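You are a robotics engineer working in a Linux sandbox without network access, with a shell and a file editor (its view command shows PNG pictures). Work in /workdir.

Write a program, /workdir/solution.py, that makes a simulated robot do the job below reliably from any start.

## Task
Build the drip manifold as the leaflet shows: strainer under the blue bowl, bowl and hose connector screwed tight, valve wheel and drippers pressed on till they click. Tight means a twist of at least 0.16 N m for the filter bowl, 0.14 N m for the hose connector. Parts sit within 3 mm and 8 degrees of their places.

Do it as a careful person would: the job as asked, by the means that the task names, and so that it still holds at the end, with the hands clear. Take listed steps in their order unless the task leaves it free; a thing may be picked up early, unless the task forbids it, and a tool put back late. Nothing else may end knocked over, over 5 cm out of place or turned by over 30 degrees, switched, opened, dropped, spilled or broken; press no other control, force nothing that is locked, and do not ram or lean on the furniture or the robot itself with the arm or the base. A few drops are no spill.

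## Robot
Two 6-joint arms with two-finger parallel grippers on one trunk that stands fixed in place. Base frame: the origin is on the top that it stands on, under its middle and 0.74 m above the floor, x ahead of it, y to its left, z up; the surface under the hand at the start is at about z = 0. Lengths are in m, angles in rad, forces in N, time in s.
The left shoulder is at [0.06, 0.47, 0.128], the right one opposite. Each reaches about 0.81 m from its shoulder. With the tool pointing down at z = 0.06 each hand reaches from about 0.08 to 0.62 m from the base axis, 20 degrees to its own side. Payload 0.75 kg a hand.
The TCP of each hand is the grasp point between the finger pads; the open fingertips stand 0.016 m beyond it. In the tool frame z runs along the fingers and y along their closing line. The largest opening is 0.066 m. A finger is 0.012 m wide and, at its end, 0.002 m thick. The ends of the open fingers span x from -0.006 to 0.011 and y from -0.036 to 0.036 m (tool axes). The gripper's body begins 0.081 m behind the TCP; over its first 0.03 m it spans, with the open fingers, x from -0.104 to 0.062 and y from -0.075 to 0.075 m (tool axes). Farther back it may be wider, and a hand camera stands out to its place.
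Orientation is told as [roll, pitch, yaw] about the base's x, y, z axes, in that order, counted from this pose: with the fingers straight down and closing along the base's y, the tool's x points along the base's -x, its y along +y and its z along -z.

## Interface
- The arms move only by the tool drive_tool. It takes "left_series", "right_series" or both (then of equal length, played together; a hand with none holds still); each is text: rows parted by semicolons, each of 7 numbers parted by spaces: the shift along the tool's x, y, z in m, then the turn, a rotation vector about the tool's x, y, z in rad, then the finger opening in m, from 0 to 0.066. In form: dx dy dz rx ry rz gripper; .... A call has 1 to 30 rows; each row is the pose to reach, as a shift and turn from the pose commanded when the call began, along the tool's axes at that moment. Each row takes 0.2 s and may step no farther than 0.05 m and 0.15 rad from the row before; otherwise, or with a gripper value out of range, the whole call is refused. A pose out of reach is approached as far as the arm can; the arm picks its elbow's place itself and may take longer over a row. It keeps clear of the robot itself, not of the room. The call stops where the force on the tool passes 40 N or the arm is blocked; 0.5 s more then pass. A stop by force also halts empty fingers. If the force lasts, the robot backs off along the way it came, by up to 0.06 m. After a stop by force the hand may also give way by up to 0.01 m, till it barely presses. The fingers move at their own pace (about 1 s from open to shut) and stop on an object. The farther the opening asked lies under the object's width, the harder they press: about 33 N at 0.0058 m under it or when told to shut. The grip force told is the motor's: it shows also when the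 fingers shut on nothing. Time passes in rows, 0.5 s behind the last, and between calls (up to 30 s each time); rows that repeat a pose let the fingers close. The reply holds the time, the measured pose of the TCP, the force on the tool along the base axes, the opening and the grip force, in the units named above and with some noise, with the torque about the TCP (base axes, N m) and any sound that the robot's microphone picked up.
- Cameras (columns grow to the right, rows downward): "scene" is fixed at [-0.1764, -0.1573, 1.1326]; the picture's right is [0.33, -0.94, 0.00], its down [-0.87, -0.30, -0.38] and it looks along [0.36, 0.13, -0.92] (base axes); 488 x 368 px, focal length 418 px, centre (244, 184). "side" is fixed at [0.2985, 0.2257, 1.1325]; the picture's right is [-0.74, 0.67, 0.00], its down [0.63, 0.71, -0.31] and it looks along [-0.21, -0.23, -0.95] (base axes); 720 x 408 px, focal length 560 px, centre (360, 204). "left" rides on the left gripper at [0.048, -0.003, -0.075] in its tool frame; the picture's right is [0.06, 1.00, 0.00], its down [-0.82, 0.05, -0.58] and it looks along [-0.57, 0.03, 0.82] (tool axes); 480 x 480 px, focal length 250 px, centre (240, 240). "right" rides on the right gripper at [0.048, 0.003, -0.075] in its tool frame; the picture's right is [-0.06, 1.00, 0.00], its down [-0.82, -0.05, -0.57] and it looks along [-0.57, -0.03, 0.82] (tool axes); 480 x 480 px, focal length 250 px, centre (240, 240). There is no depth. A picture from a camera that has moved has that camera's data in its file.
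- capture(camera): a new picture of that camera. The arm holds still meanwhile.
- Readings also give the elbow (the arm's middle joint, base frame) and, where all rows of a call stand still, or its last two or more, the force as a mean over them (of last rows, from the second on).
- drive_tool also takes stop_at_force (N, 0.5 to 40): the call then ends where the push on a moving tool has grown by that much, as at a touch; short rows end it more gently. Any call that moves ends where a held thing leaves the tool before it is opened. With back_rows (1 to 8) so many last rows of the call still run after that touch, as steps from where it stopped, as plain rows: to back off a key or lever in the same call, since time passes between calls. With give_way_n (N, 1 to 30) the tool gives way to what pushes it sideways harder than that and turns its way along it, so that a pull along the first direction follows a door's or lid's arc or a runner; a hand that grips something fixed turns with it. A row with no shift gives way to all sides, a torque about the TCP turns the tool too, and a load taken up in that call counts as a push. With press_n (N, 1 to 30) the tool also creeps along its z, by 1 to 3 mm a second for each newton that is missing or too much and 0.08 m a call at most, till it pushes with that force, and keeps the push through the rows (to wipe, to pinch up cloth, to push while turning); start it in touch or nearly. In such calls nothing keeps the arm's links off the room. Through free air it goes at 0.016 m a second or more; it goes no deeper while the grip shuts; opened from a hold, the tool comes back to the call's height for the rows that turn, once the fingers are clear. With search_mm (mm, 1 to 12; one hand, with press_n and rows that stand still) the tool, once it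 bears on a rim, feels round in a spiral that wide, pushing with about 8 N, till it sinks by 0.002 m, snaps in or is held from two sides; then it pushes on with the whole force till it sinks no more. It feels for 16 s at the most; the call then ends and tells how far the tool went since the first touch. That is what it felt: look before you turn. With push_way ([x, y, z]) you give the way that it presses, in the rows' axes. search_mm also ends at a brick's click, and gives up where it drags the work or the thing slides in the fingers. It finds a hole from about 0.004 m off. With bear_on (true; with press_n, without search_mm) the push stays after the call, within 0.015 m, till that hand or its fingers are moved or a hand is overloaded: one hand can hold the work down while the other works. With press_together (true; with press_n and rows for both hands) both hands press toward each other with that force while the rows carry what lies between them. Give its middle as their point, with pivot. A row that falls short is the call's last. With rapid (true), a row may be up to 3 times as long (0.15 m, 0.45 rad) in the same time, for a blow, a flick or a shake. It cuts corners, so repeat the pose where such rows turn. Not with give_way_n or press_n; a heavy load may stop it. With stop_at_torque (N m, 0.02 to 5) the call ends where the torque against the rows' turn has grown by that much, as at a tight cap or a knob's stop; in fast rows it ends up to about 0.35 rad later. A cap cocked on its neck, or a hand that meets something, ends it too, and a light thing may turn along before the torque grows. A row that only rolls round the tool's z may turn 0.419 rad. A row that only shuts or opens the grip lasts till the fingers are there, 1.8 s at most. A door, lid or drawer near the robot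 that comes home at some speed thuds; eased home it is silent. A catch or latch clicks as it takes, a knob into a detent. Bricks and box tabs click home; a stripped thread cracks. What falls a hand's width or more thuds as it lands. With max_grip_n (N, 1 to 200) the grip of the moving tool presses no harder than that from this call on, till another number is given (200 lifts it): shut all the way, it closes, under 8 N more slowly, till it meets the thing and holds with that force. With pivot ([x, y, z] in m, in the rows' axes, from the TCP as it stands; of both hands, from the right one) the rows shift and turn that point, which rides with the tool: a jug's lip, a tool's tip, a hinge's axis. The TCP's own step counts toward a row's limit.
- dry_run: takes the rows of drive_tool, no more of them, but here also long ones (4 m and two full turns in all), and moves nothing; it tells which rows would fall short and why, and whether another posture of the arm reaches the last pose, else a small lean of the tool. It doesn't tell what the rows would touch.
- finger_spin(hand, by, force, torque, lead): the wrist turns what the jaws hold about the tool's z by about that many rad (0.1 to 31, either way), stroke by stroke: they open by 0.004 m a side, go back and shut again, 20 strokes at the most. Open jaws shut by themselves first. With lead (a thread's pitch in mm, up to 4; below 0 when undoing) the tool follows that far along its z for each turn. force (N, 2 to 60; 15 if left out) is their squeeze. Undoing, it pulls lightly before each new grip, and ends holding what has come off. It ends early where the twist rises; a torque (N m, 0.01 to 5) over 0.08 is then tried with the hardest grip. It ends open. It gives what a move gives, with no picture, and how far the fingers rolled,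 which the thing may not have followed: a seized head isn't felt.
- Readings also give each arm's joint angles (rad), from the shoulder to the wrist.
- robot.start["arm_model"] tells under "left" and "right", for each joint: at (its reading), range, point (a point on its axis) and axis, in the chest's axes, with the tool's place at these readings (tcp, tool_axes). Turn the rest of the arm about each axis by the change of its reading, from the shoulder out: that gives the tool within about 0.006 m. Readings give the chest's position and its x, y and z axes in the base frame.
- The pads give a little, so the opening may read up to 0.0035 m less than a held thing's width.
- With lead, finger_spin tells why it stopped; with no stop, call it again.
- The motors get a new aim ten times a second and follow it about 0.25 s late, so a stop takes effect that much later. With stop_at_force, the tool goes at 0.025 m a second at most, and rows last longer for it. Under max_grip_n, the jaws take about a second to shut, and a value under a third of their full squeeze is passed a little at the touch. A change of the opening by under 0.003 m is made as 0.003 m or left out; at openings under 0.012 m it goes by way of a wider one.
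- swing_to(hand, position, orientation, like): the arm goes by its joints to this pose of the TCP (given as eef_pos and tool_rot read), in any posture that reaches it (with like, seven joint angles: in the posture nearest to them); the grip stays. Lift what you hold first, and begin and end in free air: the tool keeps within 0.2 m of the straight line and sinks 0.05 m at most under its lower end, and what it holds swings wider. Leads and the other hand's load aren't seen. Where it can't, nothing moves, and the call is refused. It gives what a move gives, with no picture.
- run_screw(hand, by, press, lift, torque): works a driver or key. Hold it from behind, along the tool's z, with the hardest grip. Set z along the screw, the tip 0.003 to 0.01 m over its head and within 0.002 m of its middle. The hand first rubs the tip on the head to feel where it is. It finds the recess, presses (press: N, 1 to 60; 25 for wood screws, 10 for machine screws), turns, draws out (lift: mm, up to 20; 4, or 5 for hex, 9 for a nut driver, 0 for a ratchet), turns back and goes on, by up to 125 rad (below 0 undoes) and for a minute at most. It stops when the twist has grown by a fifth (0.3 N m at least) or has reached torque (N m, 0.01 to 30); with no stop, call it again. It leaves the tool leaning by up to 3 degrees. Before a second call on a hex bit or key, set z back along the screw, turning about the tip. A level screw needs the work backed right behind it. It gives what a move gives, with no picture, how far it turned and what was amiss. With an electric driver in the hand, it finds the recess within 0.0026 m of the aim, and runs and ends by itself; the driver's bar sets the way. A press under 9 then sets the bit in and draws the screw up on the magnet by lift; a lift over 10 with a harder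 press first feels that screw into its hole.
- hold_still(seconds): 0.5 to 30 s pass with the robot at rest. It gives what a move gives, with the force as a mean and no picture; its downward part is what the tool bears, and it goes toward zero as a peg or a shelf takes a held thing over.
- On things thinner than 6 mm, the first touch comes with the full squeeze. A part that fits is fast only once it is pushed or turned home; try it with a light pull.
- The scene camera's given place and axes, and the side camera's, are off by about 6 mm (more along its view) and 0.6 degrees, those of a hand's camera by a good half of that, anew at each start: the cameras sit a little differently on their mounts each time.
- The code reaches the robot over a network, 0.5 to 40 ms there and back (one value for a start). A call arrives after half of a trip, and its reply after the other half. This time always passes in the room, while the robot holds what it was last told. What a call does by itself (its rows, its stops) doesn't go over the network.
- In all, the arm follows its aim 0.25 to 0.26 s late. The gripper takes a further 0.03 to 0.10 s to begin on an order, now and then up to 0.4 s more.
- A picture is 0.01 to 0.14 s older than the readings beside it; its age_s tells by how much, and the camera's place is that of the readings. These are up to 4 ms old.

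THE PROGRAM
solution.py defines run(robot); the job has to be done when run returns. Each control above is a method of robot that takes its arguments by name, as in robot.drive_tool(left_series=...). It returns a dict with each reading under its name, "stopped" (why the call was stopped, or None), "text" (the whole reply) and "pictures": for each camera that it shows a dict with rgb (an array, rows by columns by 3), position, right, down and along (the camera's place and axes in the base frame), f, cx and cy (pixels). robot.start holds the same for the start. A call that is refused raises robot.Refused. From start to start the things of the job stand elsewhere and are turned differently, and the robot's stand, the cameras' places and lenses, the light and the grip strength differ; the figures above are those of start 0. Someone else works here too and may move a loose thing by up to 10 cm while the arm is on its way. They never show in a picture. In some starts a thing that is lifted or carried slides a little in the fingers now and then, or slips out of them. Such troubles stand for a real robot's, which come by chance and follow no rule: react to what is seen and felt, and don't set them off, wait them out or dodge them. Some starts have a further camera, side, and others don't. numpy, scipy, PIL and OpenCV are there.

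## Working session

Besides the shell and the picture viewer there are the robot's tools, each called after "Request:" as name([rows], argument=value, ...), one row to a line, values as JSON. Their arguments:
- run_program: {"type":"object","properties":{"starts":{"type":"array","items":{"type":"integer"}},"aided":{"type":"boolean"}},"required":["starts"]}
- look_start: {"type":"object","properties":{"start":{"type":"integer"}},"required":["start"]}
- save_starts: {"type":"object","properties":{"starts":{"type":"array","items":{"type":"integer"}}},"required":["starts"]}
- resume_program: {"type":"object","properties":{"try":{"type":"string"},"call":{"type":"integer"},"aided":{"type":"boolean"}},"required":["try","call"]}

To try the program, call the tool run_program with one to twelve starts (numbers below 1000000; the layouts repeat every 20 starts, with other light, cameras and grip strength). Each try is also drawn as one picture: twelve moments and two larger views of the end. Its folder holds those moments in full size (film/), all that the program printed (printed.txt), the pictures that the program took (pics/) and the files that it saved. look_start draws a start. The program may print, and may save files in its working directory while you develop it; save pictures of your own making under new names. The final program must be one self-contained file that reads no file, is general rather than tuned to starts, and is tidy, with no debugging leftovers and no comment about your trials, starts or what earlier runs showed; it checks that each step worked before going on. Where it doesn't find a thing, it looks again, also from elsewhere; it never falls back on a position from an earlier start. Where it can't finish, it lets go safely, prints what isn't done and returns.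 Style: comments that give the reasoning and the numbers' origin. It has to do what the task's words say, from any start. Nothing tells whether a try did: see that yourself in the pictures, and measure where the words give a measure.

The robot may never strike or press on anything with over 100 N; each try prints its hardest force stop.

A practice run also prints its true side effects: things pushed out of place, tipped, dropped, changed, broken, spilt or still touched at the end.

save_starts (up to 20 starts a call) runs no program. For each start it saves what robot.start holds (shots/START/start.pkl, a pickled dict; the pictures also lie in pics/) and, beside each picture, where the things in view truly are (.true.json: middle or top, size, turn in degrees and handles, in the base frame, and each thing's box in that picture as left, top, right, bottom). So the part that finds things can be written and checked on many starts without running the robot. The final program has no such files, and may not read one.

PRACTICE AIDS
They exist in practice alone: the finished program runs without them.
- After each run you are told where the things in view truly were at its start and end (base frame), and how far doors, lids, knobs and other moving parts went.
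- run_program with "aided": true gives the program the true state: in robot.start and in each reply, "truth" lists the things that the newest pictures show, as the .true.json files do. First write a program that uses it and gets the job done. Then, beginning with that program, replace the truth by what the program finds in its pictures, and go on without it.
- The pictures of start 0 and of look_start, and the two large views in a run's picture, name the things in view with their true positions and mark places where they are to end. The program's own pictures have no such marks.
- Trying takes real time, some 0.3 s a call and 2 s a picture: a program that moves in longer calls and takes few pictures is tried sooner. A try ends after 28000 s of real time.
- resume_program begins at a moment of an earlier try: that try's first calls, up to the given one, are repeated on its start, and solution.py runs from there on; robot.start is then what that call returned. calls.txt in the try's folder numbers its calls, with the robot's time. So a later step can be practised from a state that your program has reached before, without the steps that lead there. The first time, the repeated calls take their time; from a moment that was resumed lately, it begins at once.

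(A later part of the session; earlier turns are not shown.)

Request:
run_program(starts=[0,23], aided=true)

```text
start 0: the program ran to its end; ended at 241 s after 188 calls; force stops 0; side effects: none; picture: runs/007_start0/film.png
truly, at the start (base frame, m): drip manifold middle [0.16, -0.173, 0.04], turned -98.0 degrees; strainer middle [0.146, 0.213, 0.037], turned 86.0 degrees; filter bowl middle [0.151, 0.287, 0.041], turned 86.0 degrees; hose connector middle [0.14, 0.138, 0.03], turned 86.0 degrees; valve wheel middle [0.056, 0.104, 0.018], turned 86.0 degrees; red dripper middle [0.071, 0.308, 0.022], turned 86.0 degrees; green dripper middle [0.063, 0.209, 0.022], turned 86.0 degrees; green dripper middle [0.06, 0.159, 0.022], turned 86.0 degrees; red dripper middle [0.067, 0.259, 0.022], turned 86.0 degrees; manifold leaflet middle [0.469, -0.148, 0.133], turned -95.0 degrees; scrap tray middle [0.23, -0.717, 0.013], turned -89.0 degrees
truly, at the end (base frame, m): drip manifold middle [0.16, -0.173, 0.04], turned -98.0 degrees; strainer middle [0.146, 0.213, 0.037], turned 86.0 degrees; filter bowl middle [0.151, 0.287, 0.041], turned 86.0 degrees; hose connector middle [0.14, 0.138, 0.03], turned 86.0 degrees; valve wheel middle [0.056, 0.104, 0.018], turned 86.0 degrees; red dripper middle [0.071, 0.308, 0.022], turned 86.0 degrees; green dripper middle [0.063, 0.209, 0.022], turned 86.0 degrees; green dripper middle [0.06, 0.159, 0.022], turned 86.0 degrees; red dripper middle [0.067, 0.259, 0.022], turned 86.0 degrees; manifold leaflet middle [0.469, -0.148, 0.133], turned -95.0 degrees; fittings board middle [0.103, 0.201, 0.005], turned -94.0 degrees

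start 23: the program ran to its end; ended at 240 s after 188 calls; force stops 0; side effects: none; picture: runs/007_start23/film.png
truly, at the start (base frame, m): drip manifold middle [0.159, -0.134, 0.04], turned -90.0 degrees; strainer middle [0.142, 0.243, 0.037], turned 97.0 degrees; filter bowl middle [0.133, 0.317, 0.041], turned 97.0 degrees; hose connector middle [0.151, 0.168, 0.03], turned 97.0 degrees; valve wheel middle [0.074, 0.119, 0.018], turned 97.0 degrees; red dripper middle [0.05, 0.323, 0.022], turned 97.0 degrees; green dripper middle [0.062, 0.224, 0.022], turned 97.0 degrees; green dripper middle [0.067, 0.174, 0.022], turned 97.0 degrees; red dripper middle [0.056, 0.273, 0.022], turned 97.0 degrees; scrap tray middle [0.305, -0.678, 0.013], turned -84.0 degrees; fittings board middle [0.102, 0.223, 0.005], turned -83.0 degrees
truly, at the end (base frame, m): drip manifold middle [0.159, -0.134, 0.04], turned -90.0 degrees; strainer middle [0.142, 0.243, 0.037], turned 97.0 degrees; filter bowl middle [0.133, 0.317, 0.041], turned 97.0 degrees; hose connector middle [0.151, 0.168, 0.03], turned 97.0 degrees; valve wheel middle [0.074, 0.119, 0.018], turned 97.0 degrees; red dripper middle [0.05, 0.323, 0.022], turned 97.0 degrees; green dripper middle [0.062, 0.224, 0.022], turned 97.0 degrees; green dripper middle [0.067, 0.174, 0.022], turned 97.0 degrees; red dripper middle [0.056, 0.273, 0.022], turned 97.0 degrees; manifold leaflet middle [0.457, 0.078, 0.133], turned -63.0 degrees; fittings board middle [0.102, 0.223, 0.005], turned -83.0 degrees
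```

```bash
cd /workdir; cat > exp/a5.py <<'E'
import pickle,numpy as np,sys,cv2
np.set_printoptions(suppress=True,linewidth=220,precision=1,floatmode='fixed',sign=' ')
img=np.full((4*330,6*300,3),255,np.uint8)
for si,s in enumerate((0,23)):
    O=pickle.load(open(f'runs/007_start{s}/out.pkl','rb')); h=len(O)//2
    for pi,part in enumerate((O[:h],O[h:])):
        b=part[0][1]
        R=np.array([np.r_[a-b,q-b] for t,a,q in part if t=='ramp'])*1000
        for j in range(6):
            k=3.5 if j==1 else 5.5 if j==2 else 8
            pts=np.c_[j*300+150+k*R[:,j],(si*2+pi)*330+165-k*(R[:,6+j]-R[:,6+j].mean())].astype(np.int32)
            cv2.polylines(img,[pts],False,(200,0,0),1)
            for p in pts: cv2.circle(img,tuple(p),2,(0,0,255),-1)
        print('start',s,'pose',pi)
        for i,(t,a,q) in enumerate(part):
            if t not in('ramp','off') or i in (14,38,62): print(f'{t:16s}',(a-q)*1000)
cv2.imwrite('view/a.png',img)
E
python3 exp/a5.py
```

```text
start 0 pose 0
rest             [  2.4 -11.7  -6.6  -0.1   0.2   2.2]
rest             [  2.4 -11.7  -6.6  -0.1   0.2   2.2]
ramp             [ 5.8 -3.3  2.0  5.5  0.8  2.9]
ramp             [ -0.4 -21.7 -15.1   2.3  -9.3  -5.0]
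ramp             [ 3.6 -3.9  3.0  5.0 -1.6 -0.2]
sweep2           [  4.4 -27.4  -7.7  -1.7 -11.2  -0.5]
sweep2           [ 6.4 -9.0  9.9  6.6 -3.4  2.1]
sweep6           [  3.2 -29.1 -11.2   0.4 -10.4   1.7]
sweep6           [ 2.4 -4.3  5.3  7.8  0.1 -5.6]
sweep15          [  0.9 -30.0 -10.8   3.4 -11.2  -6.9]
sweep15          [ 5.5 -3.5  3.4  6.0  3.1  6.7]
dither1.2_8_1    [  2.5 -20.9  -3.6   3.2  -7.3   0.9]
dither1.2_8_1    [  2.9 -18.7  -3.5   3.2  -5.4  -1.4]
dither1.2_8_1    [  4.0 -16.8  -1.1   2.8  -3.5   0.7]
dither1.2_8_1    [  0.3 -15.3  -5.6   3.1  -6.0  -4.2]
dither1.2_16_1   [  4.4 -19.8  -1.5   1.1  -5.3   2.1]
dither1.2_16_1   [  3.9 -15.2  -4.2   3.1  -2.8   1.1]
dither1.2_16_1   [  4.2 -19.0  -0.9   1.1  -5.5   0.4]
dither1.2_16_1   [  2.3 -18.3  -4.2   3.0  -4.1  -0.2]
dither1.0_8_2    [  1.0 -17.4  -3.7   6.2  -3.0  -4.2]
dither1.0_8_2    [  1.7 -18.6   0.7   2.1  -2.9   0.6]
dither1.0_8_2    [  1.6 -16.4  -3.2   5.4  -4.0  -1.3]
dither1.0_8_2    [  1.5 -17.4  -1.3   6.6  -3.6  -0.5]
start 0 pose 1
rest             [  0.2 -11.4  -6.0   2.0  -0.1  -0.1]
rest             [  0.2 -11.4  -6.0   2.0  -0.1  -0.1]
ramp             [ 3.9  1.3 -1.4  5.7  5.7  1.8]
ramp             [  0.5 -34.1  -7.3   1.5  -3.7  -2.4]
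ramp             [ 2.6 -2.0  3.9  2.6  5.5  6.9]
sweep2           [ -2.5 -35.7  -9.1   5.2  -6.6  -3.7]
sweep2           [  6.9   0.1   2.6   2.4   7.4  12.1]
sweep6           [ -1.5 -37.8 -10.3   1.6  -3.9  -2.4]
sweep6           [ 4.0 -4.0  4.7  5.9  5.9  6.8]
sweep15          [  0.2 -36.9 -12.2   1.5  -2.2  -2.5]
sweep15          [ 3.5 -1.4  2.2  4.2  5.9  1.2]
dither1.2_8_1    [  3.9 -24.5  -7.0   0.7   0.8   5.4]
dither1.2_8_1    [  1.0 -22.7  -5.8   1.4   1.7   2.4]
dither1.2_8_1    [  2.7 -26.3  -3.5   0.4   1.7   4.3]
dither1.2_8_1    [  3.3 -14.5  -8.1   4.0   2.9   4.3]
dither1.2_16_1   [  2.1 -13.0  -4.7   3.9   1.7   3.7]
dither1.2_16_1   [  2.6 -15.2  -6.9   2.2   0.2   4.1]
dither1.2_16_1   [  2.6 -13.9  -4.6   2.2  -1.3   4.1]
dither1.2_16_1   [  2.9 -15.0  -6.2   4.3   4.1   4.1]
dither1.0_8_2    [  2.2 -19.1  -2.2   4.0   5.0   3.7]
dither1.0_8_2    [  2.7 -18.8  -5.3   1.3   2.2   2.2]
dither1.0_8_2    [  2.0 -20.7  -1.4   4.0   2.2   3.7]
dither1.0_8_2    [  0.9 -19.5  -4.5   2.0   3.3  -0.7]
start 23 pose 0
rest             [  1.3 -11.4  -6.3  -0.1  -0.1   1.7]
rest             [  1.3 -11.4  -6.3  -0.1  -0.1   1.7]
ramp             [ 2.7  0.6 -3.2  4.8 -2.2  0.9]
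ramp             [ -0.5 -23.9 -13.7   6.4 -11.7  -5.5]
ramp             [ 2.9 -3.7  2.0  4.9 -1.6 -0.5]
sweep2           [ -1.0 -26.9 -15.3   1.0  -5.9  -4.1]
sweep2           [ 0.9 -0.5 -1.6  7.1  2.5 -6.2]
sweep6           [ -1.7 -30.7 -10.4   2.6 -11.2  -8.6]
sweep6           [ 7.2 -3.7  1.5  6.1  0.4 -1.5]
sweep15          [ -0.8 -30.4 -12.1   2.1  -9.9  -9.1]
sweep15          [ 3.2 -6.0  3.9  9.0 -3.2 -1.3]
dither1.2_8_1    [  3.8 -19.1  -7.9   7.9  -5.7  -2.0]
dither1.2_8_1    [  1.6 -16.7  -7.0   6.3  -6.0  -3.5]
dither1.2_8_1    [ -0.2 -19.1  -7.2   5.2  -5.1  -3.2]
dither1.2_8_1    [  1.3 -11.1 -10.6   5.1  -4.6  -2.9]
dither1.2_16_1   [  5.2 -13.5  -8.3   4.8  -5.0  -0.5]
dither1.2_16_1   [  1.1 -13.2  -6.9   6.4  -4.0  -3.7]
dither1.2_16_1   [  2.7 -12.4  -5.6   6.3  -5.1  -3.4]
dither1.2_16_1   [  2.2 -15.1  -7.5   5.1  -3.5  -1.5]
dither1.0_8_2    [  4.3 -19.6  -3.6   4.6  -5.0  -1.4]
dither1.0_8_2    [  3.0 -14.0  -9.1   4.9  -2.7  -3.1]
dither1.0_8_2    [  0.8 -17.7  -4.2   4.6  -2.4  -5.1]
dither1.0_8_2    [  2.9 -15.5  -6.1   6.1  -7.6  -7.3]
start 23 pose 1
rest             [ -0.0 -10.8  -6.7   0.0   0.1   0.0]
rest             [ -0.0 -10.8  -6.7   0.0   0.1   0.0]
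ramp             [ 2.0 -1.9 -7.1  1.6  8.2  2.7]
ramp             [ -2.2 -40.4 -18.0   2.7   1.3  -4.8]
ramp             [ 2.1  1.2 -9.6  3.6  9.5 -0.4]
sweep2           [ -3.3 -39.1 -17.9  -0.9   3.3  -0.6]
sweep2           [  0.4   1.2 -11.0   8.1  16.9   0.4]
sweep6           [ -3.2 -37.7 -18.9  -1.9   3.3   1.6]
sweep6           [ 2.2 -2.4 -0.6  5.1  9.6  2.5]
sweep15          [ -1.5 -39.3 -18.2  -2.4   1.4  -0.5]
sweep15          [ 2.6 -0.6 -6.5  4.0  9.4  3.8]
dither1.2_8_1    [ -2.5 -30.6 -10.9   4.5   5.7  -2.1]
dither1.2_8_1    [ -0.5 -26.3 -14.8   2.0   8.0  -1.9]
dither1.2_8_1    [ -0.3 -27.9 -11.5   3.1  10.7   0.1]
dither1.2_8_1    [ -0.9 -12.5 -14.0   3.3   7.3  -0.2]
dither1.2_16_1   [ -1.1 -13.0 -15.2   3.6   8.5  -0.4]
dither1.2_16_1   [ -2.3 -12.8 -11.5   3.8   5.6  -1.0]
dither1.2_16_1   [  0.1 -12.3 -12.9   1.7   6.7   2.4]
dither1.2_16_1   [  0.2 -13.0 -10.1   3.4   6.1   1.3]
dither1.0_8_2    [  1.2 -19.0 -15.5   1.9  10.5  -0.1]
dither1.0_8_2    [  0.3 -18.6 -13.5   2.5   6.7  -0.6]
dither1.0_8_2    [ -0.4 -22.1 -11.2   3.0   7.0   4.0]
dither1.0_8_2    [ -0.1 -18.5 -14.8   1.0   9.0   1.9]
```

View /workdir/view/a.png

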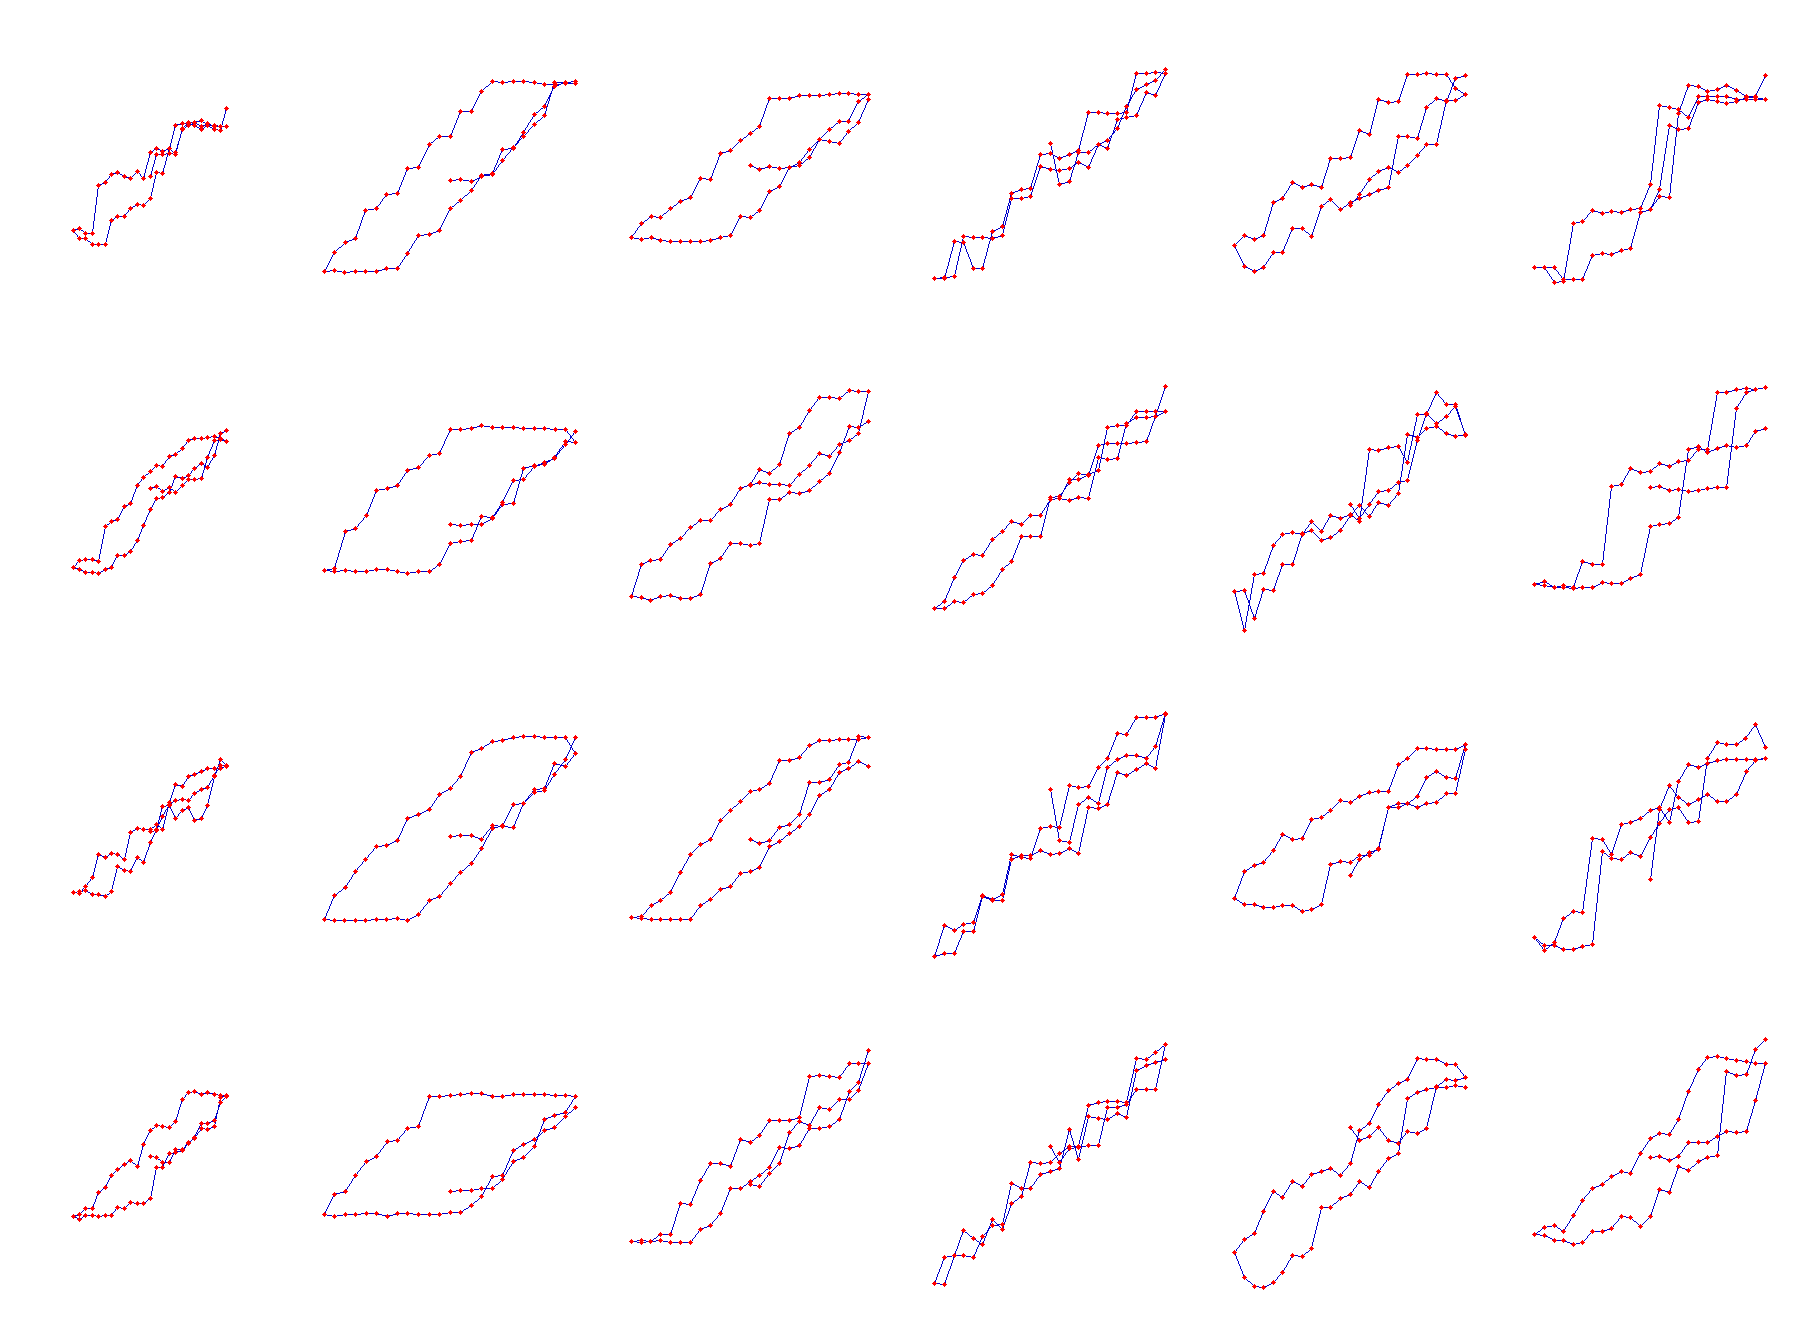

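```bash
cd /workdir; cat > exp/a5b.py <<'E'
import pickle,numpy as np,sys
np.set_printoptions(suppress=True,linewidth=220,precision=1,floatmode='fixed',sign=' ',formatter={'float':lambda x:f'{x:5.1f}'})
O=pickle.load(open(f'runs/007_start0/out.pkl','rb')); h=len(O)//2
for part in (O[1:63],):
    for (t0,a0,q0),(t,a,q) in zip(part,part[1:]): print((a-a0)*1000,(q-q0)*1000,(a-q)*1000)
E
python3 exp/a5b.py
```

```text
[  0.0   0.0   0.0   0.0   0.0   0.0] [  0.0   0.0   0.0   0.0   0.0   0.0] [  2.4 -11.7  -6.6  -0.1   0.2   2.2]
[  0.8   3.0   1.8   1.2   1.2   1.2] [  2.8   0.3  -0.7  -5.1   1.4   2.5] [  0.4  -9.1  -4.1   6.2   0.0   0.9]
[  0.8   3.0   1.8   1.2   1.2   1.2] [  0.0  -0.6   0.6   0.3   1.9   8.0] [  1.2  -5.5  -2.9   7.0  -0.7  -5.8]
[  0.8   3.0   1.8   1.2   1.2   1.2] [  0.1   1.2  -0.5   3.7   0.9  -0.4] [  1.9  -3.7  -0.6   4.5  -0.4  -4.2]
[  0.8   3.0   1.8   1.2   1.2   1.2] [  0.2   0.7   0.2  -0.1   0.5   0.1] [  2.6  -1.3   1.0   5.8   0.3  -3.1]
[  0.8   3.0   1.8   1.2   1.2   1.2] [  2.8   4.2   1.0   1.1  -0.6   3.3] [  0.6  -2.5   1.8   5.9   2.1  -5.2]
[  0.8   3.0   1.8   1.2   1.2   1.2] [  0.6   3.5   2.3  -0.5   0.9   0.3] [  0.8  -3.0   1.2   7.6   2.4  -4.3]
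[  0.8   3.0   1.8   1.2   1.2   1.2] [  0.4   3.1   1.8   3.6   1.2  -0.2] [  1.2  -3.1   1.3   5.2   2.3  -2.9]
[  0.8   3.0   1.8   1.2   1.2   1.2] [ -0.5   3.5   1.7   0.2   1.4  -0.3] [  2.5  -3.6   1.3   6.2   2.1  -1.5]
[  0.8   3.0   1.8   1.2   1.2   1.2] [  0.4   2.7   1.6   0.3   0.0   0.2] [  3.0  -3.4   1.5   7.1   3.3  -0.4]
[  0.8   3.0   1.8   1.2   1.2   1.2] [ -0.4   9.4   0.0   2.8   5.5   0.5] [  4.2  -9.7   3.3   5.5  -0.9   0.3]
[  0.8   3.0   1.8   1.2   1.2   1.2] [  0.1   0.0   3.6  -0.3  -0.0   0.1] [  5.0  -6.8   1.5   7.0   0.3   1.4]
[  0.8   3.0   1.8   1.2   1.2   1.2] [ -0.1  -0.5   1.3   2.7   0.8  -0.3] [  5.8  -3.3   2.0   5.5   0.8   2.9]
[ -0.8  -3.0  -1.8  -1.2  -1.2  -1.2] [  0.1   0.2  -0.0   0.1   0.8   0.0] [  4.9  -6.4   0.2   4.2  -1.2   1.7]
[ -0.8  -3.0  -1.8  -1.2  -1.2  -1.2] [  0.1  -0.4   0.2  -0.1   1.8   0.1] [  4.0  -9.1  -1.8   3.1  -4.2   0.4]
[ -0.8  -3.0  -1.8  -1.2  -1.2  -1.2] [  0.0   0.0   0.0   0.0   0.0   0.0] [  3.2 -12.1  -3.6   1.9  -5.4  -0.8]
[ -0.8  -3.0  -1.8  -1.2  -1.2  -1.2] [  0.6   0.7  -0.3  -4.8   0.0   0.4] [  1.8 -15.7  -5.1   5.5  -6.6  -2.4]
[ -0.8  -3.0  -1.8  -1.2  -1.2  -1.2] [ -0.2   0.1  -0.1  -0.1  -0.1  -0.1] [  1.2 -18.8  -6.8   4.4  -7.8  -3.5]
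[ -0.8  -3.0  -1.8  -1.2  -1.2  -1.2] [  0.0   0.0   0.0   0.0   0.0   0.0] [  0.4 -21.8  -8.6   3.2  -9.0  -4.7]
[ -0.8  -3.0  -1.8  -1.2  -1.2  -1.2] [ -0.8  -0.2  -0.0   0.1  -3.3   0.1] [  0.4 -24.7 -10.4   2.0  -6.8  -5.9]
[ -0.8  -3.0  -1.8  -1.2  -1.2  -1.2] [ -3.2   0.3  -0.6  -0.0  -0.2  -2.6] [  2.8 -28.0 -11.6   0.8  -7.9  -4.6]
[ -0.8  -3.0  -1.8  -1.2  -1.2  -1.2] [  0.7  -2.9   0.0  -4.7   0.4   0.9] [  1.3 -28.2 -13.4   4.3  -9.4  -6.6]
[ -0.8  -3.0  -1.8  -1.2  -1.2  -1.2] [ -0.4  -5.8  -0.0  -0.5  -4.4   0.3] [  0.8 -25.4 -15.2   3.6  -6.2  -8.2]
[ -0.8  -3.0  -1.8  -1.2  -1.2  -1.2] [  0.3   0.0  -5.1  -0.5   0.6   0.2] [ -0.2 -28.4 -11.9   2.9  -8.0  -9.6]
[ -0.8  -3.0  -1.8  -1.2  -1.2  -1.2] [ -0.5  -7.1  -1.3   0.6  -3.3  -9.8] [ -0.6 -24.3 -12.4   1.1  -5.9  -0.9]
[ -0.8  -3.0  -1.8  -1.2  -1.2  -1.2] [ -3.2  -0.1  -1.2  -0.1  -0.2  -3.1] [  1.8 -27.2 -13.0  -0.0  -6.9   0.9]
[ -0.8  -3.0  -1.8  -1.2  -1.2  -1.2] [  0.9  -2.2  -1.9  -4.3   0.0  -0.1] [  0.1 -28.0 -12.9   3.1  -8.1  -0.2]
[ -0.8  -3.0  -1.8  -1.2  -1.2  -1.2] [ -0.9  -6.6  -0.5  -0.1  -3.7  -0.4] [  0.2 -24.4 -14.2   2.0  -5.6  -1.0]
[ -0.8  -3.0  -1.8  -1.2  -1.2  -1.2] [  0.2  -0.2  -4.6  -0.4   0.4   0.2] [ -0.8 -27.2 -11.4   1.2  -7.3  -2.3]
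[ -0.8  -3.0  -1.8  -1.2  -1.2  -1.2] [  0.5  -7.2   0.2  -4.2  -0.4  -0.2] [ -2.1 -23.0 -13.3   4.2  -8.1  -3.3]
[ -0.8  -3.0  -1.8  -1.2  -1.2  -1.2] [ -0.3  -0.5  -3.6  -0.6   0.7   0.4] [ -2.6 -25.5 -11.5   3.6  -9.9  -4.9]
[ -0.8  -3.0  -1.8  -1.2  -1.2  -1.2] [ -1.0  -3.9  -0.6  -4.6  -2.1  -1.4] [ -2.5 -24.6 -12.8   7.0  -9.0  -4.7]
[ -0.8  -3.0  -1.8  -1.2  -1.2  -1.2] [ -0.4  -0.5  -1.3   0.0  -0.5  -0.2] [ -2.9 -27.1 -13.3   5.8  -9.7  -5.7]
[ -0.8  -3.0  -1.8  -1.2  -1.2  -1.2] [ -6.0  -8.0  -1.7   3.2  -4.1  -7.3] [  2.3 -22.1 -13.4   1.4  -6.9   0.4]
[ -0.8  -3.0  -1.8  -1.2  -1.2  -1.2] [ -0.1  -1.1   0.1   0.1  -0.5  -0.0] [  1.6 -24.0 -15.3   0.0  -7.6  -0.7]
[ -0.8  -3.0  -1.8  -1.2  -1.2  -1.2] [  0.6  -2.9  -1.3  -4.6   0.5   1.9] [  0.2 -24.1 -15.9   3.5  -9.3  -3.8]
[ -0.8  -3.0  -1.8  -1.2  -1.2  -1.2] [ -0.2  -5.4  -2.6  -0.1  -1.2  -0.0] [ -0.4 -21.7 -15.1   2.3  -9.3  -5.0]
[  0.8   3.0   1.8   1.2   1.2   1.2] [ -0.9   0.2  -0.3   0.2  -2.7   0.0] [  1.3 -18.9 -13.0   3.4  -5.4  -3.8]
[  0.8   3.0   1.8   1.2   1.2   1.2] [ -0.1  -0.5   0.3   0.1  -0.6  -0.0] [  2.2 -15.4 -11.5   4.4  -3.6  -2.5]
[  0.8   3.0   1.8   1.2   1.2   1.2] [ -0.7   0.2  -0.4   5.0   0.5  -1.5] [  3.7 -12.6  -9.3   0.6  -2.8   0.1]
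[  0.8   3.0   1.8   1.2   1.2   1.2] [ -0.0   0.1  -0.2  -0.2   1.9  -0.0] [  4.5  -9.7  -7.3   2.0  -3.5   1.3]
[  0.8   3.0   1.8   1.2   1.2   1.2] [  0.0   0.0   0.0   0.0   0.0   0.0] [  5.3  -6.7  -5.5   3.2  -2.3   2.5]
[  0.8   3.0   1.8   1.2   1.2   1.2] [  3.0   0.9  -0.2  -0.0   3.0   3.0] [  3.1  -4.6  -3.5   4.4  -4.1   0.7]
[  0.8   3.0   1.8   1.2   1.2   1.2] [  0.5  -0.0   0.0   0.3   0.0   0.2] [  3.4  -1.6  -1.7   5.3  -2.9   1.7]
[  0.8   3.0   1.8   1.2   1.2   1.2] [ -0.0   4.2   0.3   4.7  -1.0  -0.1] [  4.2  -2.8  -0.3   1.9  -0.7   3.0]
[  0.8   3.0   1.8   1.2   1.2   1.2] [  1.1   5.2   0.5  -0.1   3.8   0.5] [  4.0  -5.0   1.1   3.1  -3.3   3.7]
[  0.8   3.0   1.8   1.2   1.2   1.2] [  0.5   0.1   0.3   0.3   0.8   0.2] [  4.3  -2.1   2.6   4.0  -2.9   4.7]
[  0.8   3.0   1.8   1.2   1.2   1.2] [ -0.1   1.3   3.6   3.8  -1.2   4.5] [  5.2  -0.4   0.8   1.4  -0.5   1.4]
[  0.8   3.0   1.8   1.2   1.2   1.2] [  0.9   6.3  -0.1  -0.4   0.9   0.5] [  5.1  -3.7   2.7   3.1  -0.2   2.2]
[  0.8   3.0   1.8   1.2   1.2   1.2] [  3.2   2.4   1.3  -0.1   0.5   1.6] [  2.8  -3.1   3.3   4.4   0.5   1.8]
[  0.8   3.0   1.8   1.2   1.2   1.2] [ -0.1   2.7   3.5   0.2   0.4  -0.1] [  3.7  -2.8   1.6   5.4   1.2   3.1]
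[  0.8   3.0   1.8   1.2   1.2   1.2] [  3.2   4.3   0.8   0.8   0.6  10.5] [  1.3  -4.1   2.6   5.8   1.9  -6.2]
[  0.8   3.0   1.8   1.2   1.2   1.2] [  2.8   0.6   3.4  -0.6   0.3   3.5] [ -0.8  -1.7   1.0   7.6   2.7  -8.5]
[  0.8   3.0   1.8   1.2   1.2   1.2] [  0.3   6.9   0.4   2.9   6.4  -0.2] [ -0.2  -5.6   2.4   5.9  -2.5  -7.1]
[  0.8   3.0   1.8   1.2   1.2   1.2] [ -0.0   0.3   1.5   0.5  -0.0  -0.6] [  0.6  -3.0   2.7   6.6  -1.2  -5.4]
[  0.8   3.0   1.8   1.2   1.2   1.2] [ -0.2   4.5   3.2   1.4  -0.3   0.2] [  1.6  -4.5   1.3   6.4   0.3  -4.4]
[  0.8   3.0   1.8   1.2   1.2   1.2] [ -0.5   4.9  -0.4   2.8   3.9   0.5] [  2.9  -6.4   3.4   4.8  -2.4  -3.7]
[  0.8   3.0   1.8   1.2   1.2   1.2] [  0.4   2.3  -0.3   2.2   1.1  -0.5] [  3.3  -5.7   5.5   3.8  -2.3  -1.9]
[  0.8   3.0   1.8   1.2   1.2   1.2] [ -0.4   5.7   2.2   0.6  -0.4  -0.8] [  4.5  -8.4   5.1   4.4  -0.8   0.0]
[  0.8   3.0   1.8   1.2   1.2   1.2] [ -0.1   1.2   1.6   0.5   2.9  -0.1] [  5.4  -6.6   5.3   5.1  -2.4   1.3]
[  0.8   3.0   1.8   1.2   1.2   1.2] [  2.7   0.3   4.1   1.3   0.4   2.7] [  3.6  -3.9   3.0   5.0  -1.6  -0.2]
```

```bash
cd /workdir && ls -la . src exp runs && cat src/00_head.py src/10_shapes.py
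```

```text
.:
total 104
drwxr-xr-x 11 agent agent  4096 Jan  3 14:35 .
drwxr-xr-x 22 root  root   4096 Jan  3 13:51 ..
drwxr-xr-x  2 agent agent  4096 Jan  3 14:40 __pycache__
-rwxr-xr-x  1 agent agent   186 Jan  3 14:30 build.sh
-rw-r--r--  1 agent agent   626 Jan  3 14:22 crop.py
drwxr-xr-x  2 agent agent  4096 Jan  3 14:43 exp
-rw-r--r--  1 agent agent   594 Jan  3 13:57 mont.py
drwxr-xr-x  2 agent agent  4096 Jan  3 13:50 pics
drwxr-xr-x  9 agent agent  4096 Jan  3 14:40 runs
drwxr-xr-x 22 agent agent  4096 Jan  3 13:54 shots
-rw-r--r--  1 agent agent 40984 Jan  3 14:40 solution.py
drwxr-xr-x  2 agent agent  4096 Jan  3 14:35 src
drwxr-xr-x  3 agent agent  4096 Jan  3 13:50 start0
drwxr-xr-x  2 agent agent  4096 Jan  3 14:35 tmp
-rw-r--r--  1 agent agent  1168 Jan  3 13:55 tools_leaf.py
drwxr-xr-x  2 agent agent  4096 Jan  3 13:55 view

exp:
total 901364
drwxr-xr-x  2 agent agent      4096 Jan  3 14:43 .
drwxr-xr-x 11 agent agent      4096 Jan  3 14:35 ..
-rw-r--r--  1 agent agent 309687207 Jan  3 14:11 V.pkl
-rw-r--r--  1 agent agent 154848533 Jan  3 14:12 V2.pkl
-rw-r--r--  1 agent agent 187108591 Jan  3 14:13 V3.pkl
-rw-r--r--  1 agent agent  83877588 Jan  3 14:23 V4.pkl
-rw-r--r--  1 agent agent 187108725 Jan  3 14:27 V5.pkl
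-rw-r--r--  1 agent agent       904 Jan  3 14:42 a5.py
-rw-r--r--  1 agent agent       341 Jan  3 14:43 a5b.py
-rw-r--r--  1 agent agent      1577 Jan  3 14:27 armfit.py
-rw-r--r--  1 agent agent      2039 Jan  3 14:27 armfit2.py
-rw-r--r--  1 agent agent      3361 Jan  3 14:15 base.py
-rw-r--r--  1 agent agent      2735 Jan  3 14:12 calman.py
-rw-r--r--  1 agent agent      2197 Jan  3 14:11 calman2.py
-rw-r--r--  1 agent agent      2870 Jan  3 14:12 calman3.py
-rw-r--r--  1 agent agent      3464 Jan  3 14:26 calman4.py
-rw-r--r--  1 agent agent      4596 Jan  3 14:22 calpart.py
-rw-r--r--  1 agent agent      2218 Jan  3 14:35 dbg.py
-rw-r--r--  1 agent agent      1285 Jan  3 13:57 e1.py
-rw-r--r--  1 agent agent      1438 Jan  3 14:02 e2.py
-rw-r--r--  1 agent agent       981 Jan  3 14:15 e3.py
-rw-r--r--  1 agent agent      2651 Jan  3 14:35 e4.py
-rw-r--r--  1 agent agent      1094 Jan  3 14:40 e5.py
-rw-r--r--  1 agent agent      1272 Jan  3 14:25 fing0.py
-rw-r--r--  1 agent agent      3238 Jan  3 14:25 fing1.py
-rw-r--r--  1 agent agent      1110 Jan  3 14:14 gr.py
-rw-r--r--  1 agent agent       842 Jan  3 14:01 init0.pkl
-rw-r--r--  1 agent agent      1221 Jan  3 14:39 jl.py
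-rw-r--r--  1 agent agent       694 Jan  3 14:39 jn.py
-rw-r--r--  1 agent agent       890 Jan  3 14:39 jn2.py
-rw-r--r--  1 agent agent       954 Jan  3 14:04 kin.py
-rw-r--r--  1 agent agent     39739 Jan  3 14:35 lib.py
-rw-r--r--  1 agent agent      2809 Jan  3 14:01 ov0.py
-rw-r--r--  1 agent agent    166401 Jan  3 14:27 poses.pkl
-rw-r--r--  1 agent agent      1044 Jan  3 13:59 rect.py
-rw-r--r--  1 agent agent      1252 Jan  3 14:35 t1.py
-rw-r--r--  1 agent agent      1048 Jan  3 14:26 v1.py
-rw-r--r--  1 agent agent      9158 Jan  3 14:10 vis.py

runs:
total 36
drwxr-xr-x  9 agent agent 4096 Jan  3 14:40 .
drwxr-xr-x 11 agent agent 4096 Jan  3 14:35 ..
drwxr-xr-x  3 agent agent 4096 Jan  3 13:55 002_start37
drwxr-xr-x  4 agent agent 4096 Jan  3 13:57 003_start0
drwxr-xr-x  4 agent agent 4096 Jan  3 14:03 004_start0
drwxr-xr-x  4 agent agent 4096 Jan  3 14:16 005_start0
drwxr-xr-x  4 agent agent 4096 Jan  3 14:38 006_start0
drwxr-xr-x  4 agent agent 4096 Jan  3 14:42 007_start0
drwxr-xr-x  4 agent agent 4096 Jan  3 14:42 007_start23

src:
total 60
drwxr-xr-x  2 agent agent  4096 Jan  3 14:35 .
drwxr-xr-x 11 agent agent  4096 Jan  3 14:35 ..
-rw-r--r--  1 agent agent  1638 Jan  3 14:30 00_head.py
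-rw-r--r--  1 agent agent  5583 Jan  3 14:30 10_shapes.py
-rw-r--r--  1 agent agent 16482 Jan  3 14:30 20_vision.py
-rw-r--r--  1 agent agent  9464 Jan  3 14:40 30_arm.py
-rw-r--r--  1 agent agent  4505 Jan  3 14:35 40_world.py
"""Builds the drip manifold of the leaflet with two soft arms and their cameras."""
import cv2
import numpy as np
from scipy.spatial.transform import Rotation

# ----------------------------------------------------------------------------------------------
# Geometry. A pose is a 4 x 4 matrix; a twist is a shift and then a turn, along the base axes.
# ----------------------------------------------------------------------------------------------

MM = 0.001
UP = np.array([0.0, 0.0, 1.0])
FINGERS_DOWN = np.diag([-1.0, 1.0, -1.0])  # the tool's axes at roll = pitch = yaw = 0


def unit(v):
    return v / (np.linalg.norm(v, axis=-1, keepdims=True) + 1e-12)


def wrapped(angle):
    return (angle + np.pi) % (2 * np.pi) - np.pi


def heading(v):
    return np.arctan2(v[1], v[0])


def turn(w):
    return cv2.Rodrigues(np.asarray(w, float))[0]


def rotvec(R):
    return Rotation.from_matrix(R).as_rotvec()


def frame(position=(0, 0, 0), axes=np.eye(3)):
    T = np.eye(4)
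    T[:3, :3], T[:3, 3] = axes, position
    return T


def inverse(T):
    return frame(-T[:3, 3] @ T[:3, :3], T[:3, :3].T)


def placed(T, points):
    return np.asarray(points) @ T[:3, :3].T + T[:3, 3]


def twisted(T, twist):
    return frame(T[:3, 3] + twist[:3], turn(twist[3:]) @ T[:3, :3])


def twist_to(A, B):
    return np.r_[B[:3, 3] - A[:3, 3], rotvec(B[:3, :3] @ A[:3, :3].T)]


def shifted(T, shift):
    return frame(T[:3, 3] + shift, T[:3, :3])


def tool_axes(yaw, lean=0.0):
    """Fingers down, the hand's camera looking toward yaw; lean swings the tips toward the camera."""
    return turn(yaw * UP) @ FINGERS_DOWN @ turn([0, lean, 0])


# ----------------------------------------------------------------------------------------------
# Shapes, as stacks of cones and a few boxes. The sizes (mm) were measured by fitting these
# outlines to close pictures of the things from many sides.
# ----------------------------------------------------------------------------------------------

# Typical colours. Only their ratios are used, so the light and a camera's cast drop out.
COLOURS = dict(bench=(120, 155, 195), slab=(165, 165, 160), black=(48, 50, 56), valve=(140, 150, 163),
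               brass=(175, 145, 45), barb=(130, 140, 155), steel=(200, 203, 208), wood=(230, 200, 140),
               yellow=(215, 175, 40), mesh=(115, 115, 125), blue=(35, 85, 190), orange=(220, 110, 35),
               white=(225, 225, 225), red=(190, 35, 35), green=(35, 140, 65))
STUFF = {name: i for i, name in enumerate(COLOURS)}
DARK = 20  # added before taking logarithms, so that the grain of dark pixels does not count
LOG_COLOURS = np.log(np.array(list(COLOURS.values()), float) + DARK)


def lathe(stuff, outline, origin=(0, 0, 0), axis=UP):
    """Cones (origin, axis, z0, r0, z1, r1, stuff) through an outline of (height, radius) in mm."""
    return [np.r_[np.multiply(origin, MM), axis, np.multiply([*a, *b], MM), STUFF[stuff]]
            for a, b in zip(outline, outline[1:]) if b[0] > a[0]]


def box(stuff, middle, half):
    return np.multiply(middle, MM), np.multiply(half, MM), STUFF[stuff]


class Body:
    def __init__(self, name, cones=(), boxes=()):
        self.name = name
        self.cones = np.reshape(cones, (-1, 11))
        self.boxes = list(boxes)
        self.pose = None

    @property
    def position(self):
        return self.pose[:3, 3]

    @property
    def axis(self):
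        return self.pose[:3, 2]


# Places along the manifold (mm from the slab's middle, toward the drippers).
INLET, FILTER, VALVE, BARBS = -155.1, -90.4, -22.6, (32.1, 72.1, 112.1, 152.1)
SLAB_TOP, BOARD_TOP = 29.6, 9.0


def manifold_body():
    on_pipe, along = (0, 0, 45.7), (1, 0, 0)
    cones = lathe("black", [(INLET, 11.9), (167, 11.9), (169, 9.9)], on_pipe, along)
    boxes = [box("slab", (0, 0, SLAB_TOP / 2), (178.7, 48.9, SLAB_TOP / 2))]
    for clamp in (-126.3, 92.1):
        cones += lathe("steel", [(clamp - 5, 13.7), (clamp + 5, 13.7)], on_pipe, along)
        boxes.append(box("steel", (clamp, 0, SLAB_TOP + 0.5), (5, 32, 0.5)))
    for barb in BARBS:
        cones += lathe("black", [(45.7, 7.5), (62.6, 7.5)], (barb, 0, 0))
        cones += lathe("barb", [(62.6, 3), (70.8, 3), (71.8, 2.3)], (barb, 0, 0))
    cones += lathe("valve", [(SLAB_TOP, 15.8), (63.7, 15.8), (67.5, 6)], (VALVE, 0, 0))
    cones += lathe("brass", [(67.5, 3.8), (76.2, 3.8), (77.2, 3)], (VALVE, 0, 0))
    cones += lathe("black", [(SLAB_TOP, 21.5), (40, 22.7), (66.9, 22.7), (66.9, 16.9), (78.5, 16.9),
                             (80, 15.4)], (FILTER, 0, 0))
    cones += lathe("black", [(SLAB_TOP, 14.6), (67, 14.6), (67, 12), (77, 12), (78.5, 10.5)], (INLET, 0, 0))
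    return Body("manifold", cones, boxes)


def board_body():
    return Body("board", boxes=[box("wood", (0, 0, BOARD_TOP / 2), (129.2, 84.5, BOARD_TOP / 2))])


class Part(Body):
    """A round part. Its origin is the middle of its open foot, and z is its axis."""

    def __init__(self, name, colour, cones, grip, seat, rim):
        super().__init__(name, cones)
        self.colour = colour
        self.height = self.cones[:, 8].max()
        self.radius = self.cones[:, [7, 9]].max()
        self.grip_height, self.grip_width = np.multiply(grip, MM)  # where the fingertips take it
        self.seat = np.multiply([seat[0], 0, seat[1]], MM)  # its foot when home, on the manifold
        self.rim = rim * MM  # height of the top of what it goes onto
        self.state = "loose"


def parts_in_order():
    """The leaflet's steps; from the valve outward it shows the drippers red, green, green, red."""
    strainer = (lathe("yellow", [(0, 10.9), (12.4, 10.9)]) + lathe("mesh", [(12.4, 10.9), (24.3, 10.9)])
                + lathe("yellow", [(24.3, 10.9), (30.3, 10.9)]) + lathe("mesh", [(30.3, 10.9), (42.2, 10.9)])
                + lathe("yellow", [(42.2, 10.9), (54.7, 10.9), (56, 9.6)]))
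    bowl = lathe("blue", [(0, 22.1), (17.4, 22.1), (17.4, 21.4), (58.1, 21.4), (64, 18.2)])
    connector = lathe("orange", [(0, 16.5), (15.8, 16.5), (21, 8.4), (28, 8.4), (28, 7.9), (39.6, 7.9),
                                 (42, 6.7)])
    wheel = lathe("white", [(0, 15.5), (15.8, 15.5), (18, 13.8)])
    dripper = [(0, 8.9), (5.3, 9.7), (12.1, 9.7), (14.8, 8.4), (14.8, 3), (21.9, 3), (25, 2)]
    parts = [Part("strainer", "yellow", strainer, (36, 22), (FILTER, 68), 80),
             Part("filter bowl", "blue", bowl, (40, 43), (FILTER, 67), 80),
             Part("hose connector", "orange", connector, (5, 33), (INLET, 67), 78.5),
             Part("valve wheel", "white", wheel, (5, 31), (VALVE, 68), 77.2)]
    for barb, colour in zip(BARBS, ("red", "green", "green", "red")):
        parts.append(Part(colour + " dripper", colour, lathe(colour, dripper), (5, 19.5), (barb, 63), 71.8))
    return parts


# Corners of a finger's outline in the tool frame, y counted from its pad: along the front edge to
# the tip, across the tip, and back along the rear edge. Triangulated in the hand cameras' pictures.
FINGER = MM * np.array([(19.0, 24.9, -35.7), (8.96, 2.52, 14.77), (11.4, 0.16, 16.35), (-1.08, -0.05, 16.0),
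                        (-12.94, 3.25, -16.76), (-25.3, 6.71, -50.8)])
FINGER_TIP = 0.016  # beyond the TCP
FULLY_OPEN = 0.066
```

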